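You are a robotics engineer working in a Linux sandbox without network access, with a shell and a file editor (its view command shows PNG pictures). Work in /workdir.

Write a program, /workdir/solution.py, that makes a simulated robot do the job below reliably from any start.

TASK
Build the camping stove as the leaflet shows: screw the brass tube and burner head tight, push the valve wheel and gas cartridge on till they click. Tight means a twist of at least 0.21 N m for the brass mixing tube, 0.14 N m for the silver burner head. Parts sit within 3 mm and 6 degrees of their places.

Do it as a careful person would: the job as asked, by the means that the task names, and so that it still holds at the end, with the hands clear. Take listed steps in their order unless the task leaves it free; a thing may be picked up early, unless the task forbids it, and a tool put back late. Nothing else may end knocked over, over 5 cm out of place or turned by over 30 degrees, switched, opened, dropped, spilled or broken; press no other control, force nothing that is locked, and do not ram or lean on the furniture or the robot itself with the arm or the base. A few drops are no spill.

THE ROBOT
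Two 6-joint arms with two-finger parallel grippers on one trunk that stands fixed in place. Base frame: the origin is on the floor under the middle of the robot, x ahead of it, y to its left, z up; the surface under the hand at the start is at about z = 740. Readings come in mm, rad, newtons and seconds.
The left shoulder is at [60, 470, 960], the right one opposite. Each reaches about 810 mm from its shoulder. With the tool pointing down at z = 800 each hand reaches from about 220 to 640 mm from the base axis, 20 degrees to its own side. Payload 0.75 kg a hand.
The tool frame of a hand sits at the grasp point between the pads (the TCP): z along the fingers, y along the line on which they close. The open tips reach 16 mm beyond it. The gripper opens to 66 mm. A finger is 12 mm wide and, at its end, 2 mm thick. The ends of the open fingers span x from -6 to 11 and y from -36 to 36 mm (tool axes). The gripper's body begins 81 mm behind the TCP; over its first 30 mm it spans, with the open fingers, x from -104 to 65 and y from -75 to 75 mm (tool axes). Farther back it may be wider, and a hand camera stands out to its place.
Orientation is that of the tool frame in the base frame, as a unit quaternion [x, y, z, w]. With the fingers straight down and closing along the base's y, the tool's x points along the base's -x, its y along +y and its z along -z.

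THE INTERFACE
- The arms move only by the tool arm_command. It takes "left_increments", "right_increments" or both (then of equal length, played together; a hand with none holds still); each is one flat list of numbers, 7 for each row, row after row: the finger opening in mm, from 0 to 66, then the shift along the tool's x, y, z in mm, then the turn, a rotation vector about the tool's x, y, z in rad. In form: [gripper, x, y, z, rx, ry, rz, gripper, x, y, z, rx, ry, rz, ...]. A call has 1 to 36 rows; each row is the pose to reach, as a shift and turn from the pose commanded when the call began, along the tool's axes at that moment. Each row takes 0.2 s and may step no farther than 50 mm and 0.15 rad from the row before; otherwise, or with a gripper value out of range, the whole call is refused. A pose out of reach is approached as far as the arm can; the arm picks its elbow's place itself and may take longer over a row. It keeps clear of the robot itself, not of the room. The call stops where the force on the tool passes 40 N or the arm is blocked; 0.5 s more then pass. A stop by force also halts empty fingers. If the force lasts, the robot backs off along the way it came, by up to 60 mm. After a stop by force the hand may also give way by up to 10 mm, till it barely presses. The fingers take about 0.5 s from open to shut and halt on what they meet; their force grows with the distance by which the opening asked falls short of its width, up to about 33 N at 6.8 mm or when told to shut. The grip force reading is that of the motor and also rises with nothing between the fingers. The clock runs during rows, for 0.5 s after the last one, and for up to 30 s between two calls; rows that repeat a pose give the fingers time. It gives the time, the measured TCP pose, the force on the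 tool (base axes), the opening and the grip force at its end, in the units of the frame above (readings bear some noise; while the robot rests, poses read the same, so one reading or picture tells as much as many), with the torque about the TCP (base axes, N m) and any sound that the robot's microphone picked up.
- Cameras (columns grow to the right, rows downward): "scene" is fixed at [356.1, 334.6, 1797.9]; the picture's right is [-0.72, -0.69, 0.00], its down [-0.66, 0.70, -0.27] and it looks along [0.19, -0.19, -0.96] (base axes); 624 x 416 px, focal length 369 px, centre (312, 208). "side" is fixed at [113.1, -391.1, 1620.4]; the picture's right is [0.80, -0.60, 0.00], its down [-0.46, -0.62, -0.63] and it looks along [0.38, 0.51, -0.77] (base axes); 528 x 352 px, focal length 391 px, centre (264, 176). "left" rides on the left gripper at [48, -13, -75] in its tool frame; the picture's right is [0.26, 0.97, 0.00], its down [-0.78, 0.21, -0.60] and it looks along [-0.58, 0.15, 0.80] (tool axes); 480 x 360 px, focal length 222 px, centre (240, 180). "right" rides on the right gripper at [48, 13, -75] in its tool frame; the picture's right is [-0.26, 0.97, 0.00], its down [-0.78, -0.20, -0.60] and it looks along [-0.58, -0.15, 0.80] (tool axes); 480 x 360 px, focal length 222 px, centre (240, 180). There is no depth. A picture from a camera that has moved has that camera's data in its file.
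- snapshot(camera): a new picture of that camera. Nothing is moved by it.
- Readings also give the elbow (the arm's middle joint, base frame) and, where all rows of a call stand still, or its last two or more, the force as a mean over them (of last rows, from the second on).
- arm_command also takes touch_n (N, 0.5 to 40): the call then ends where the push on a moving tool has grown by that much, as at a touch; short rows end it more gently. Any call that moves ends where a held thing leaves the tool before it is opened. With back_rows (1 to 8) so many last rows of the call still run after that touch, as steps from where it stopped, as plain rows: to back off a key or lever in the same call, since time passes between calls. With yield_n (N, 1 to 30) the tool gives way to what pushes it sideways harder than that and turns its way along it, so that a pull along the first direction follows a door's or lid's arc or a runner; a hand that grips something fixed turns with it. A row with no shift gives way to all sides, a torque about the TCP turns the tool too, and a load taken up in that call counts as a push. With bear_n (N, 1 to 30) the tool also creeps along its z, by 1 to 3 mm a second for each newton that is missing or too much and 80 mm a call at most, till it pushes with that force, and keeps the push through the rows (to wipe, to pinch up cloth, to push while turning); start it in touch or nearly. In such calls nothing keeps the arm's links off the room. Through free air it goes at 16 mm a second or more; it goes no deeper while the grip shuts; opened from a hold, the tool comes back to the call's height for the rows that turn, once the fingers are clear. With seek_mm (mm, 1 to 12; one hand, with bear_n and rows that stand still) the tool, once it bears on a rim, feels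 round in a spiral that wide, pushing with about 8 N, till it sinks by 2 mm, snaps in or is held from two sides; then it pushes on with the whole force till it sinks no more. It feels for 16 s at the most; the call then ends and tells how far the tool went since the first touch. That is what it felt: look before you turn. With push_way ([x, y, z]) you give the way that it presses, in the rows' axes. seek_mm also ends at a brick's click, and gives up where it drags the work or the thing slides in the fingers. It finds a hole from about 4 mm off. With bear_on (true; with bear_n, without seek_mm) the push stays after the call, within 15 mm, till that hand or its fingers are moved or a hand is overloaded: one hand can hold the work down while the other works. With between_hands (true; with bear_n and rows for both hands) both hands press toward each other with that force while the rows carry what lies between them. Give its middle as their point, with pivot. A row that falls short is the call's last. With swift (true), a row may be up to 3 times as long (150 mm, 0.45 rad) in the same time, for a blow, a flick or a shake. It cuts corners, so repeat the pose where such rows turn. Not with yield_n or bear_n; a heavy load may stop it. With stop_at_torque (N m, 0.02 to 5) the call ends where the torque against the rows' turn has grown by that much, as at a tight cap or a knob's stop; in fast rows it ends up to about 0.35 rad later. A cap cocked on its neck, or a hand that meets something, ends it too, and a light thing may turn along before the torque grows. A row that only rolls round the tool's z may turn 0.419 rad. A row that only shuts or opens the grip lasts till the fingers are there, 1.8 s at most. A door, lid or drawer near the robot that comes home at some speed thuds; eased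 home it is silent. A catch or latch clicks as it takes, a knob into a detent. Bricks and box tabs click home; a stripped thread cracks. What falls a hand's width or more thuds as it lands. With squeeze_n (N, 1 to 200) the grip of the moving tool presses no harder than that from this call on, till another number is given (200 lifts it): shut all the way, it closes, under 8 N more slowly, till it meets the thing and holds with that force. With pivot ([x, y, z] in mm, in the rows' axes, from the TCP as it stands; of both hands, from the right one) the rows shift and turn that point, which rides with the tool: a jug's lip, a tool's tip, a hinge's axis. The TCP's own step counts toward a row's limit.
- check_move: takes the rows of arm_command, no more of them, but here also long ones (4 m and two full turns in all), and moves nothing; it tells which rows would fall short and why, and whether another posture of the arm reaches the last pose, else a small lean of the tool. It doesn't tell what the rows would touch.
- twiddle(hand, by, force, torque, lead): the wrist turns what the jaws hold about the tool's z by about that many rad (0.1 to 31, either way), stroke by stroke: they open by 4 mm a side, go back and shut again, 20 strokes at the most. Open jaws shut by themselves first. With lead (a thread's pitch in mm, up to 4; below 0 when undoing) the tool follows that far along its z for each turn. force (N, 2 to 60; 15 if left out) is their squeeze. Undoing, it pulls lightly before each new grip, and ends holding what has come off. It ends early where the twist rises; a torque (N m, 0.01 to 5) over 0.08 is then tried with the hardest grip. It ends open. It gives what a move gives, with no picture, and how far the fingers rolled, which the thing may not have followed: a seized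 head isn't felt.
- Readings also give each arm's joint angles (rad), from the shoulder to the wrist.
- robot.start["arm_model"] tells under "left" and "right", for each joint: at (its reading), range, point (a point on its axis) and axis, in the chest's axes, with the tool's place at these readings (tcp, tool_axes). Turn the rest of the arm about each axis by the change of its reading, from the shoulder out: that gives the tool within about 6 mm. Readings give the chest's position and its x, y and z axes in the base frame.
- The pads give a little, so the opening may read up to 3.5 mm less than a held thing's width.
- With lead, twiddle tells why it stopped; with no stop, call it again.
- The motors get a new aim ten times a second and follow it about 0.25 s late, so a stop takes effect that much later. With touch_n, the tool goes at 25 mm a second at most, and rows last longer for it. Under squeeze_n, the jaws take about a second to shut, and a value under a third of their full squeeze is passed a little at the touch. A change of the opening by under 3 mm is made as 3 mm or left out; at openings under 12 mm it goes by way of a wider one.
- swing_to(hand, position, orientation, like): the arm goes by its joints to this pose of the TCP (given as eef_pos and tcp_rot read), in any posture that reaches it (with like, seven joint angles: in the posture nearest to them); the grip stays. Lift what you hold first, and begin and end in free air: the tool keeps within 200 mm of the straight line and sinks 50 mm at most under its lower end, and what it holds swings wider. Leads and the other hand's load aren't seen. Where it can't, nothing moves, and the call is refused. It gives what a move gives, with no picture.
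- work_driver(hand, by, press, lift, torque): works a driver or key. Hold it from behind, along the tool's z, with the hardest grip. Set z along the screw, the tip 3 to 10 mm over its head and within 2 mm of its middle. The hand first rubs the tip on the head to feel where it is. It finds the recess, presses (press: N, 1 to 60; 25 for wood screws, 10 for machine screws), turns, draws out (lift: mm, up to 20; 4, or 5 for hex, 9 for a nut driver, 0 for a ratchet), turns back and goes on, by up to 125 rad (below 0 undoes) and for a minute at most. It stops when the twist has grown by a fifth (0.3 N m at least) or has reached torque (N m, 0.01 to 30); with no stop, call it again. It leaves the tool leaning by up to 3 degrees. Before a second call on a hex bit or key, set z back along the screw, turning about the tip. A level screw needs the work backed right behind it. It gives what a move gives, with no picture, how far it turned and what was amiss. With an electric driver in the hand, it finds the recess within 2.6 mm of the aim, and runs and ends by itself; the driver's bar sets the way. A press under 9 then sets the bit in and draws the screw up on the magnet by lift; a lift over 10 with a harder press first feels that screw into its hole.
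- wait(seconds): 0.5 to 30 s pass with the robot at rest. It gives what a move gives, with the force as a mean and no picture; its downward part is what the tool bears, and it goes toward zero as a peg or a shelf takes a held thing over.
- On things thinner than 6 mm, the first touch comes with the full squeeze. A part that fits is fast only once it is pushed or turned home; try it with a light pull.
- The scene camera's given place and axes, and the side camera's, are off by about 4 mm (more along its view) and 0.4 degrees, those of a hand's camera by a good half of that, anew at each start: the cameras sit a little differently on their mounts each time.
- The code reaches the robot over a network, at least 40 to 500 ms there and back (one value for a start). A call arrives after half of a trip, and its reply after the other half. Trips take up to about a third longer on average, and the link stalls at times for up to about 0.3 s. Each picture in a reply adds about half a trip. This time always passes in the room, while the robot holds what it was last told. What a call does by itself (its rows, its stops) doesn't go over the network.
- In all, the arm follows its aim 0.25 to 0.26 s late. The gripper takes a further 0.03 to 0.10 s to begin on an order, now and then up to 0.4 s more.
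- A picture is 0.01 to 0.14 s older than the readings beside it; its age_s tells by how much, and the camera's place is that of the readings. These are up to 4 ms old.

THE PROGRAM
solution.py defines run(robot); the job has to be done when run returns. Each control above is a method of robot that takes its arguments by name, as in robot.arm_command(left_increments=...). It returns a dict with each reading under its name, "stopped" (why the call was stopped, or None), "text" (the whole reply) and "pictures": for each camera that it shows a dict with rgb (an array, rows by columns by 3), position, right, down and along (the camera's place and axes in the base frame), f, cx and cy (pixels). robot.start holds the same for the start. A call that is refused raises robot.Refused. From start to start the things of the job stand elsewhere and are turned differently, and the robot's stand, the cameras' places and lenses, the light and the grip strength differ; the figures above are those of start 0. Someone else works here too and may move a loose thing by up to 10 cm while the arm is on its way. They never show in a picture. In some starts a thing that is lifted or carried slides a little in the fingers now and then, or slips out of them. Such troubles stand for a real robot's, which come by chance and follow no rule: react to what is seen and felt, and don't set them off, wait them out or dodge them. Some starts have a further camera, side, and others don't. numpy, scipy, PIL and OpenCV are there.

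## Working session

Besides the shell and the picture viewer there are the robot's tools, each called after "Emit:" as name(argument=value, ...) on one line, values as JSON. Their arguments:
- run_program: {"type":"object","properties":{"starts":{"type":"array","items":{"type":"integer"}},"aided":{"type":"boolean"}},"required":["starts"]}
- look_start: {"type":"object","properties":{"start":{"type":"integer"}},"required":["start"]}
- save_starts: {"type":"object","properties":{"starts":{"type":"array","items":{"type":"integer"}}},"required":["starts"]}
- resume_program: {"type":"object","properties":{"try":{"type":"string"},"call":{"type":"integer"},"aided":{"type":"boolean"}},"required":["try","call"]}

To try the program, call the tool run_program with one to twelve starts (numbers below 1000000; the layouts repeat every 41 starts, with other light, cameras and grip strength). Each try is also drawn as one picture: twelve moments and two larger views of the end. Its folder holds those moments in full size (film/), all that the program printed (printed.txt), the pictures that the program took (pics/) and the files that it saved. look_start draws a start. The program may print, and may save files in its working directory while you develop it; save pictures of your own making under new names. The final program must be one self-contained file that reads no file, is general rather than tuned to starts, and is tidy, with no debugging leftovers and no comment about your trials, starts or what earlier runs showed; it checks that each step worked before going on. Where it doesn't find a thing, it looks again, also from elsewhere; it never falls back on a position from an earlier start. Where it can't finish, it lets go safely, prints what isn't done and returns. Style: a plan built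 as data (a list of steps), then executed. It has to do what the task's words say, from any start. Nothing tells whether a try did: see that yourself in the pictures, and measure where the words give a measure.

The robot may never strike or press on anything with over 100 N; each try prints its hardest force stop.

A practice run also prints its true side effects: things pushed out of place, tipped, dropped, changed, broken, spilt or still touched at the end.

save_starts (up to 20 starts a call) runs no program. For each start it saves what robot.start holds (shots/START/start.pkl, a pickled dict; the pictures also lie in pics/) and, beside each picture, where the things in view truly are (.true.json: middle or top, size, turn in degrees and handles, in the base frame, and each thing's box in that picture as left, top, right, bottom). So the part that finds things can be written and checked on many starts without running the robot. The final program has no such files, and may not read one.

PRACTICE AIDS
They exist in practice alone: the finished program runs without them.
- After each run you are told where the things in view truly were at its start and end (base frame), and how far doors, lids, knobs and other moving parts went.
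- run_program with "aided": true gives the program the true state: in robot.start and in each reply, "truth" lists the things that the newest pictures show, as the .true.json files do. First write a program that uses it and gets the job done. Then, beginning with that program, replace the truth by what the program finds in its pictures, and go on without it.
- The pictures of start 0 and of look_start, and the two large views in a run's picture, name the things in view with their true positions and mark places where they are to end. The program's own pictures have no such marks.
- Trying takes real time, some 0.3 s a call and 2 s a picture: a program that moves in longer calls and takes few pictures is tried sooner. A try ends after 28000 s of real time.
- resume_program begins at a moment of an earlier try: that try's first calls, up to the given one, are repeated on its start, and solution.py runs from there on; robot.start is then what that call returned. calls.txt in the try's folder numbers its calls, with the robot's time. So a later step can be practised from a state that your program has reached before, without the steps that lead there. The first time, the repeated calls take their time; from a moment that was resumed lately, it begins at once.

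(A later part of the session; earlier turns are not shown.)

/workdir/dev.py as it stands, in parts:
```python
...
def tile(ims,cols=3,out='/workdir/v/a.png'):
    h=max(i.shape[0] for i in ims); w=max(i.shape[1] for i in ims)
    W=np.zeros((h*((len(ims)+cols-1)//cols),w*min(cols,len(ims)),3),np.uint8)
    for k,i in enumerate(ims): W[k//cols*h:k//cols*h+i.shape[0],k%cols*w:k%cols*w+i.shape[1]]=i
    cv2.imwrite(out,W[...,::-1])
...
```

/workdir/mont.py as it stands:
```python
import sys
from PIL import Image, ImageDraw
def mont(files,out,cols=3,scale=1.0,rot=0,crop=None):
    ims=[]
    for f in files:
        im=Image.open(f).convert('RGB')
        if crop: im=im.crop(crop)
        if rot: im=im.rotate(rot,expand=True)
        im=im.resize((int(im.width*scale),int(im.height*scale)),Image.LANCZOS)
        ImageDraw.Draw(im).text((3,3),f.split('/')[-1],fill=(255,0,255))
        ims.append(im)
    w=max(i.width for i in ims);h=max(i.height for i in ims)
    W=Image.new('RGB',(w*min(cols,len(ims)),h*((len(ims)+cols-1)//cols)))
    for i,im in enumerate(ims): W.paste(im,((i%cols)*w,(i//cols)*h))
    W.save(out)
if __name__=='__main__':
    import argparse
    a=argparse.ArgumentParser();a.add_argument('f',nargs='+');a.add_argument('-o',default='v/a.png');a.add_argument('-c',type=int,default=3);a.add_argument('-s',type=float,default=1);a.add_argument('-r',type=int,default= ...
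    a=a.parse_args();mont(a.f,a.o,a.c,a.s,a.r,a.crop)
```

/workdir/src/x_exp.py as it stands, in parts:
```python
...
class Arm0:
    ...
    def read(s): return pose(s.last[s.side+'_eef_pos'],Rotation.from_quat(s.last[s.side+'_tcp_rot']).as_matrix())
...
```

View /workdir/start0/pics/000_side.png

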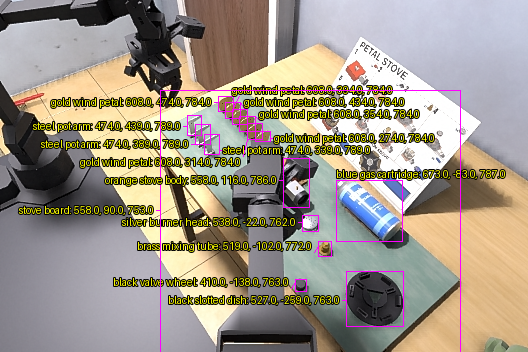

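View /workdir/start0/pics/000_scene.png

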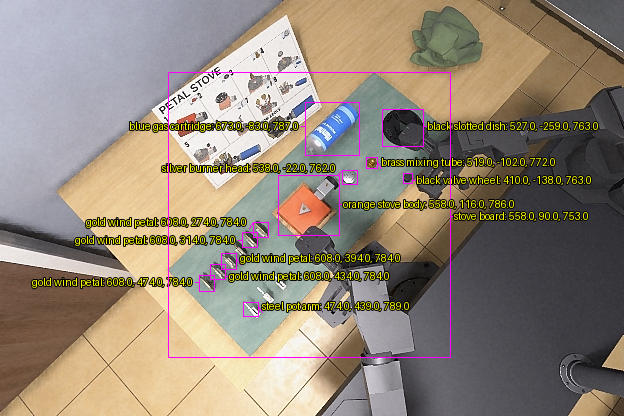

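```bash
cd /workdir && ls runs/004_start15 && python mont.py $(ls runs/004_start15/pics/0[0-9][0-9]_{left,right}.png | sort | tail -n +3) -r 180 -c 6 -s 0.55 -o v/a.png; python - <<'E'
import json,glob
j=json.load(open('/workdir/shots/15/pics/000_scene.true.json'))
for t in (j if isinstance(j,list) else j.get('things',j)): print(t)
E
```

```text
calls.txt
film
film.png
log.pkl
pics
printed.txt
solution.py
{'name': 'black slotted dish', 'centre': [431.0, -276.0, 763.0], 'size': [128.0, 128.0, 16.0], 'yaw': -152.0, 'tilt': 0, 'foot_top_z': [755.0, 771.0], 'box': [327, 313, 378, 365]}
{'name': 'steel pot arm', 'centre': [324.0, 439.0, 789.0], 'size': [47.0, 3.0, 68.0], 'yaw': 0.0, 'tilt': 2, 'foot_top_z': [755.0, 823.0], 'box': [291, 60, 309, 70]}
{'name': 'steel pot arm', 'centre': [324.0, 389.0, 789.0], 'size': [47.0, 3.0, 68.0], 'yaw': 0.0, 'tilt': 2, 'foot_top_z': [755.0, 823.0], 'box': [292, 78, 310, 88]}
{'name': 'steel pot arm', 'centre': [324.0, 339.0, 789.0], 'size': [47.0, 3.0, 68.0], 'yaw': 0.0, 'tilt': 2, 'foot_top_z': [755.0, 823.0], 'box': [292, 97, 311, 105]}
{'name': 'gold wind petal', 'centre': [458.0, 474.0, 784.0], 'size': [58.0, 2.0, 58.0], 'yaw': 0.0, 'tilt': 2, 'foot_top_z': [755.0, 813.0], 'box': [340, 48, 362, 56]}
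{'name': 'gold wind petal', 'centre': [458.0, 434.0, 784.0], 'size': [58.0, 2.0, 58.0], 'yaw': 0.0, 'tilt': 2, 'foot_top_z': [755.0, 813.0], 'box': [341, 62, 362, 70]}
{'name': 'gold wind petal', 'centre': [458.0, 394.0, 784.0], 'size': [58.0, 2.0, 58.0], 'yaw': 0.0, 'tilt': 2, 'foot_top_z': [755.0, 813.0], 'box': [341, 77, 363, 84]}
{'name': 'gold wind petal', 'centre': [458.0, 354.0, 784.0], 'size': [58.0, 2.0, 58.0], 'yaw': 0.0, 'tilt': 2, 'foot_top_z': [755.0, 813.0], 'box': [342, 91, 364, 98]}
{'name': 'gold wind petal', 'centre': [458.0, 314.0, 784.0], 'size': [58.0, 2.0, 58.0], 'yaw': 0.0, 'tilt': 2, 'foot_top_z': [755.0, 813.0], 'box': [342, 106, 364, 113]}
{'name': 'gold wind petal', 'centre': [458.0, 274.0, 784.0], 'size': [58.0, 2.0, 58.0], 'yaw': 0.0, 'tilt': 2, 'foot_top_z': [755.0, 813.0], 'box': [343, 121, 365, 127]}
{'name': 'brass mixing tube', 'centre': [352.0, -150.0, 772.0], 'size': [32.0, 32.0, 35.0], 'yaw': -23.0, 'tilt': 0, 'foot_top_z': [755.0, 790.0], 'box': [313, 283, 325, 296]}
{'name': 'silver burner head', 'centre': [319.0, 68.0, 762.0], 'size': [42.0, 42.0, 14.0], 'yaw': 174.0, 'tilt': 0, 'foot_top_z': [755.0, 768.0], 'box': [295, 197, 311, 214]}
{'name': 'black valve wheel', 'centre': [431.0, -70.0, 763.0], 'size': [25.0, 25.0, 17.0], 'yaw': 19.0, 'tilt': 0, 'foot_top_z': [755.0, 772.0], 'box': [344, 252, 354, 262]}
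{'name': 'blue gas cartridge', 'centre': [523.0, -83.0, 787.0], 'size': [65.0, 65.0, 187.0], 'yaw': -180.0, 'tilt': 90, 'foot_top_z': [755.0, 820.0], 'box': [373, 222, 401, 298]}
{'name': 'stove board', 'centre': [408.0, 90.0, 753.0], 'size': [880.0, 330.0, 27.0], 'yaw': -90.0, 'tilt': 0, 'foot_top_z': [740.0, 767.0], 'box': [271, 37, 410, 372]}
{'name': 'orange stove body', 'centre': [408.0, 116.0, 786.0], 'size': [175.0, 108.0, 63.0], 'yaw': -90.0, 'tilt': 0, 'foot_top_z': [755.0, 818.0], 'box': [315, 150, 359, 219]}
```

View /workdir/v/a.png

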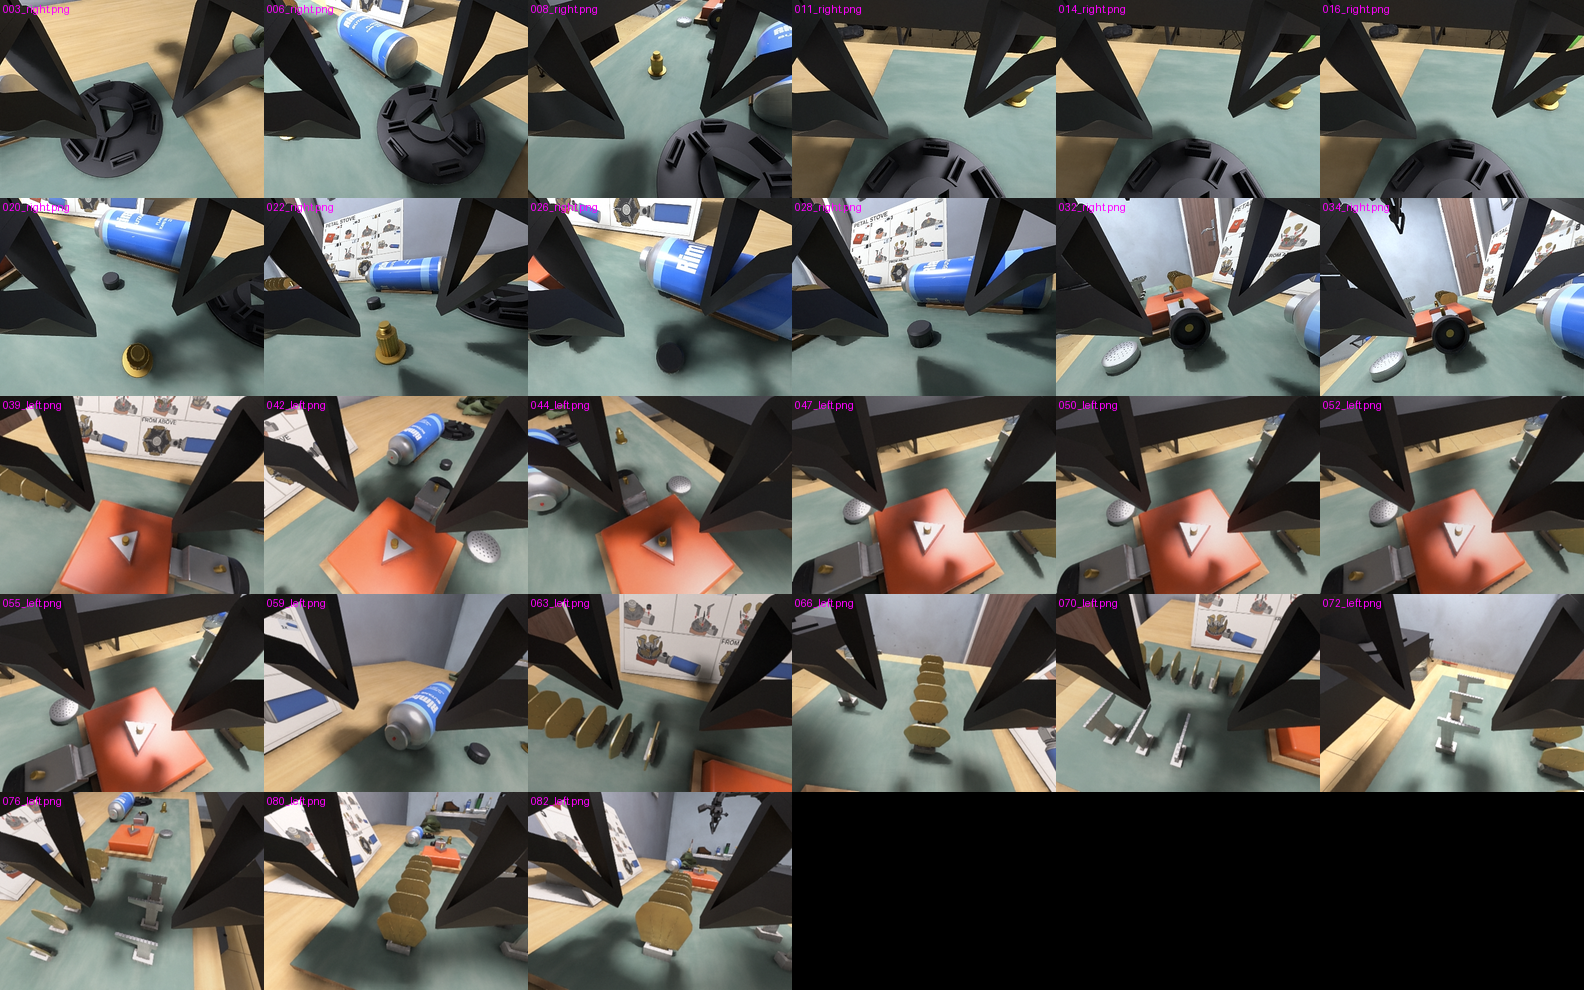

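```bash
cd /workdir && python - <<'E'
exec(open('dev.py').read())
P='runs/004_start15/pics/%s.png'
items=[('022_right',(178,262),50),('020_right',(250,295),45),('028_right',(235,245),40),('032_right',(118,288),50),('032_right',(245,235),60),('059_left',(262,245),65),('034_right',(420,200),75),('026_right',(245,118),60)]
ims=[]
for n,(u,v),r in items:
    im=cv2.imread(P%n)[::-1,::-1,::-1]
    c=im[max(v-r,0):v+r,max(u-r,0):u+r]
    c=(255*(c/255.)**.7).astype(np.uint8)
    ims.append(cv2.resize(c,(380,380),interpolation=cv2.INTER_CUBIC))
tile(ims,4)
E
```

```text
(no output)
```

View /workdir/v/a.png

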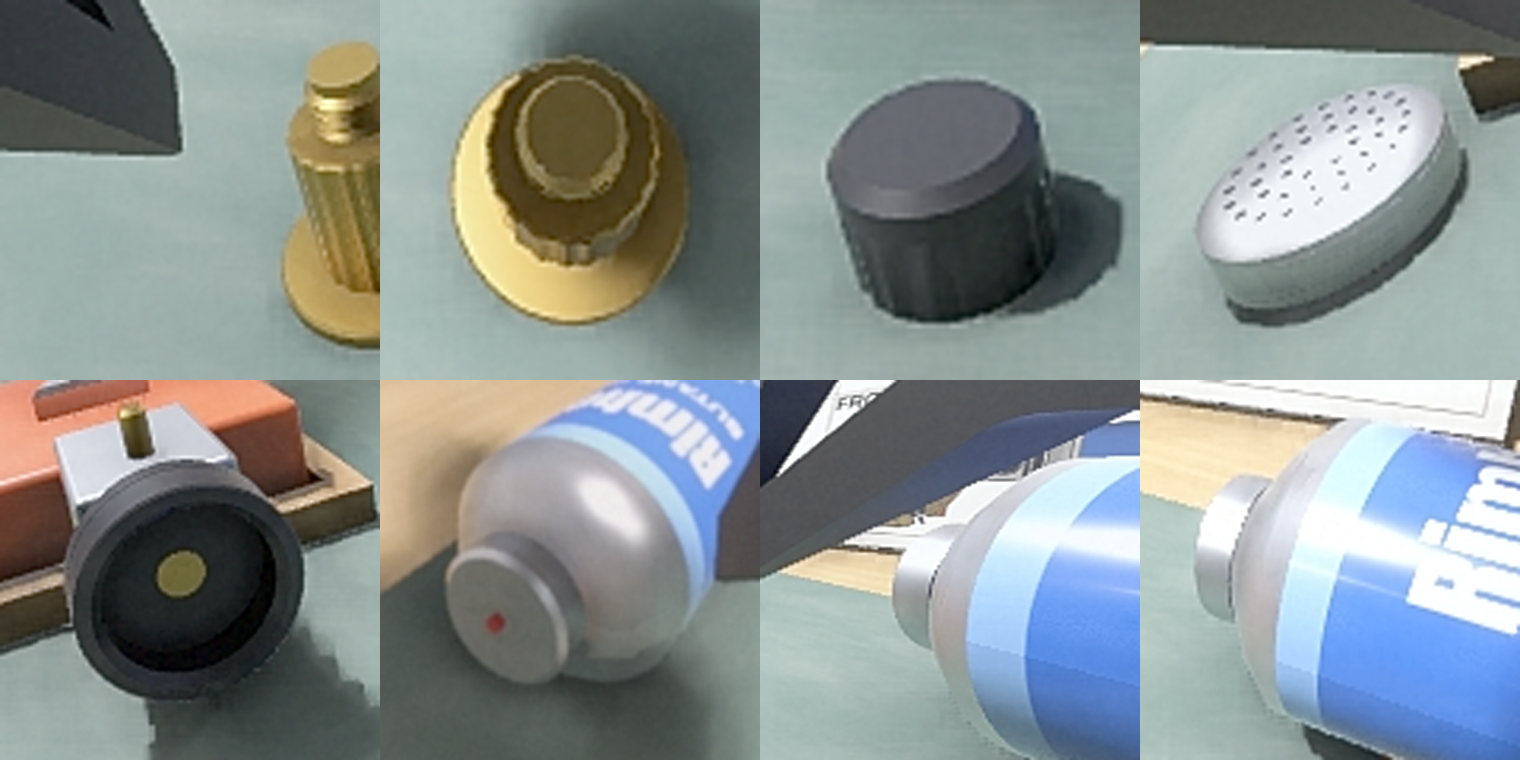

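```bash
cd /workdir && cat t2.py | head -50; python - <<'E'
import pickle
st=pickle.load(open('/workdir/shots/15/start.pkl','rb'))
print(st.keys()); print(st['arm_model']['left']['range']); print(st['pictures']['left'].keys())
st,L=pickle.load(open('/workdir/runs/005_start37/log.pkl','rb'))
print(L[5][4]['text'])
E
```

```text
exec(open('/workdir/ba.py').read())
from scipy.optimize import least_squares
data=pickle.load(open('v/poses.pkl','rb'))
for run in('005_start37','005_start18'):
  st=pickle.load(open(f'runs/{run}/log.pkl','rb'))[0]
  for side in('left','right'):
    C=Chain(st,side); D=[d for d in data if d[0]==run and d[1]==side and d[5]>.6]
    Q=[C.solve(readpose(d[2],side),np.array(d[2][side+'_joint angles'])[C.USED]) for d in D]
    def grav(q):
        F=C.frames(q); J=np.zeros(6)
        for m,k,p in((1.0,1,[0,0,150]),(.9,2,[0,0,100]),(.9,5,[0,0,70])):
            c=put(F[k],p)
            for j in range(k+1): J[j]+=np.cross(F[j][:3,(2,1,1,2,1,2)[j]]*C.signs[j],c-F[j][:3,3])@[0,0,-9.81e-3*m]
        return J
    G=[grav(q) for q in Q]
    def res(x,mode):
        out=[]
        for d,q,g in zip(D,Q,G):
            qt=q+x[:6]+(x[12:18]*g if mode>0 else 0)+(x[18:24]*np.tanh(g/.1) if mode>1 else 0)+(x[27:33]*np.tanh((d[3]-q)/.002) if mode>2 else 0)
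            e=gap(shift(*x[24:27])@C.tool(qt)@MOUNT[side]@nudge(x[6:12]),d[4]); out.append(np.r_[d[4][:3,:3]@e[:3]/.5,d[4][:3,:3]@e[3:]/.003])
        return np.r_[np.ravel(out),x/np.r_[[.05]*6,2,2,2,.005,.005,.005,[.02]*6,[.02]*6,[.5]*3,[.01]*6]]
    for mode in range(4):
        r=least_squares(res,np.zeros(33),args=(mode,),x_scale='jac',loss='soft_l1'); e=r.fun[:-33].reshape(-1,6)*[.5,.5,.5,.17,.17,.17]
        print(run,side,len(D),mode,'rms',e.std(0))
        if mode>1: print('   off',np.degrees(r.x[:6]),'mount',r.x[6:12]*[1,1,1,57,57,57],'\n   comp',np.degrees(r.x[12:18]),'play',np.degrees(r.x[18:24]),'hyst',np.degrees(r.x[27:33]))
dict_keys(['stopped', 'text', 'time_s', 'left_eef_pos', 'left_tcp_rot', 'left_wrist_force', 'left_moment', 'left_finger_gap', 'left_gripper_force', 'left_joint angles', 'left_elbow', 'right_eef_pos', 'right_tcp_rot', 'right_wrist_force', 'right_moment', 'right_finger_gap', 'right_gripper_force', 'right_joint angles', 'right_elbow', 'chest position', 'chest axes', 'pictures', 'arm_model'])
[[-3.05433, 3.05433], [-1.81514, 1.22173], [0.0, 0.0], [0.03491, 3.10669], [-3.05433, 3.05433], [-1.8326, 2.19911], [-3.05433, 3.05433]]
dict_keys(['position', 'right', 'down', 'along', 'f', 'cx', 'cy', 'age_s', 'rgb'])
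taken
```

```bash
cd /workdir && python - <<'E'
exec(open('dev.py').read())
st,L=pickle.load(open('/workdir/runs/005_start37/log.pkl','rb'))
m=[l for l in L if l[0]=='move']
print({k:v for k,v in m[20][4].items() if k not in('truth','pictures')})
Q=np.array([l[4]['left_joint angles'] for l in m if l[2]=='left'])
s=2*np.pi/4096
for j in (0,1,3,4,5,6):
    z=np.exp(2j*np.pi*Q[:,j]/s).mean(); print(j,abs(z).round(2),np.angle(z).round(2))
E
```

```text
{'stopped': None, 'text': "time_s: 41.6\nleft_eef_pos: [377.9, 158.5, 905.2]\nleft_tcp_rot: [0.016, 1.0, 0.001, 0.0]\nleft_wrist_force: [-1.3, 0.3, -1.3]\nleft_moment: [-0.24, -0.14, 0.06]\nleft_finger_gap: 66.0\nleft_gripper_force: 0.0\nleft_joint angles: [0.775, 0.38, 0.0, 1.571, -0.002, 1.192, 0.744]\nleft_elbow: [179.0, 353.0, 1216.0]\nright_eef_pos: [346.7, -349.5, 999.4]\nright_tcp_rot: [0.002, 1.0, 0.006, -0.001]\nright_wrist_force: [1.6, 0.6, -0.3]\nright_moment: [-0.03, 0.02, 0.01]\nright_finger_gap: 66.0\nright_gripper_force: 0.0\nright_joint angles: [0.391, -0.138, 0.0, 1.93, 0.012, 1.346, 0.391]\nright_elbow: [77.1, -463.1, 1264.9]\nleft joints allow a turn about the tool's z of: [3.665, -2.269]\nchest position: [0.0, 0.0, 960.0]\nchest axes: [[1.0, 0.0, 0.0], [0.0, 1.0, 0.0], [0.0, 0.0, 1.0]]", 'time_s': 41.6, 'left_eef_pos': [377.9, 158.5, 905.2], 'left_tcp_rot': [0.016, 1.0, 0.001, 0.0], 'left_wrist_force': [-1.3, 0.3, -1.3], 'left_moment': [-0.24, -0.14, 0.06], 'left_finger_gap': 66.0, 'left_gripper_force': 0.0, 'left_joint angles': [0.775, 0.38, 0.0, 1.571, -0.002, 1.192, 0.744], 'left_elbow': [179.0, 353.0, 1216.0], 'right_eef_pos': [346.7, -349.5, 999.4], 'right_tcp_rot': [0.002, 1.0, 0.006, -0.001], 'right_wrist_force': [1.6, 0.6, -0.3], 'right_moment': [-0.03, 0.02, 0.01], 'right_finger_gap': 66.0, 'right_gripper_force':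 0.0, 'right_joint angles': [0.391, -0.138, 0.0, 1.93, 0.012, 1.346, 0.391], 'right_elbow': [77.1, -463.1, 1264.9], "left joints allow a turn about the tool's z of": [3.665, -2.269], 'chest position': [0.0, 0.0, 960.0], 'chest axes': [[1.0, 0.0, 0.0], [0.0, 1.0, 0.0], [0.0, 0.0, 1.0]]}
0 0.51 2.4
1 0.33 0.76
3 0.21 -1.67
4 0.39 -1.5
5 0.1 0.35
6 0.14 -1.0
```

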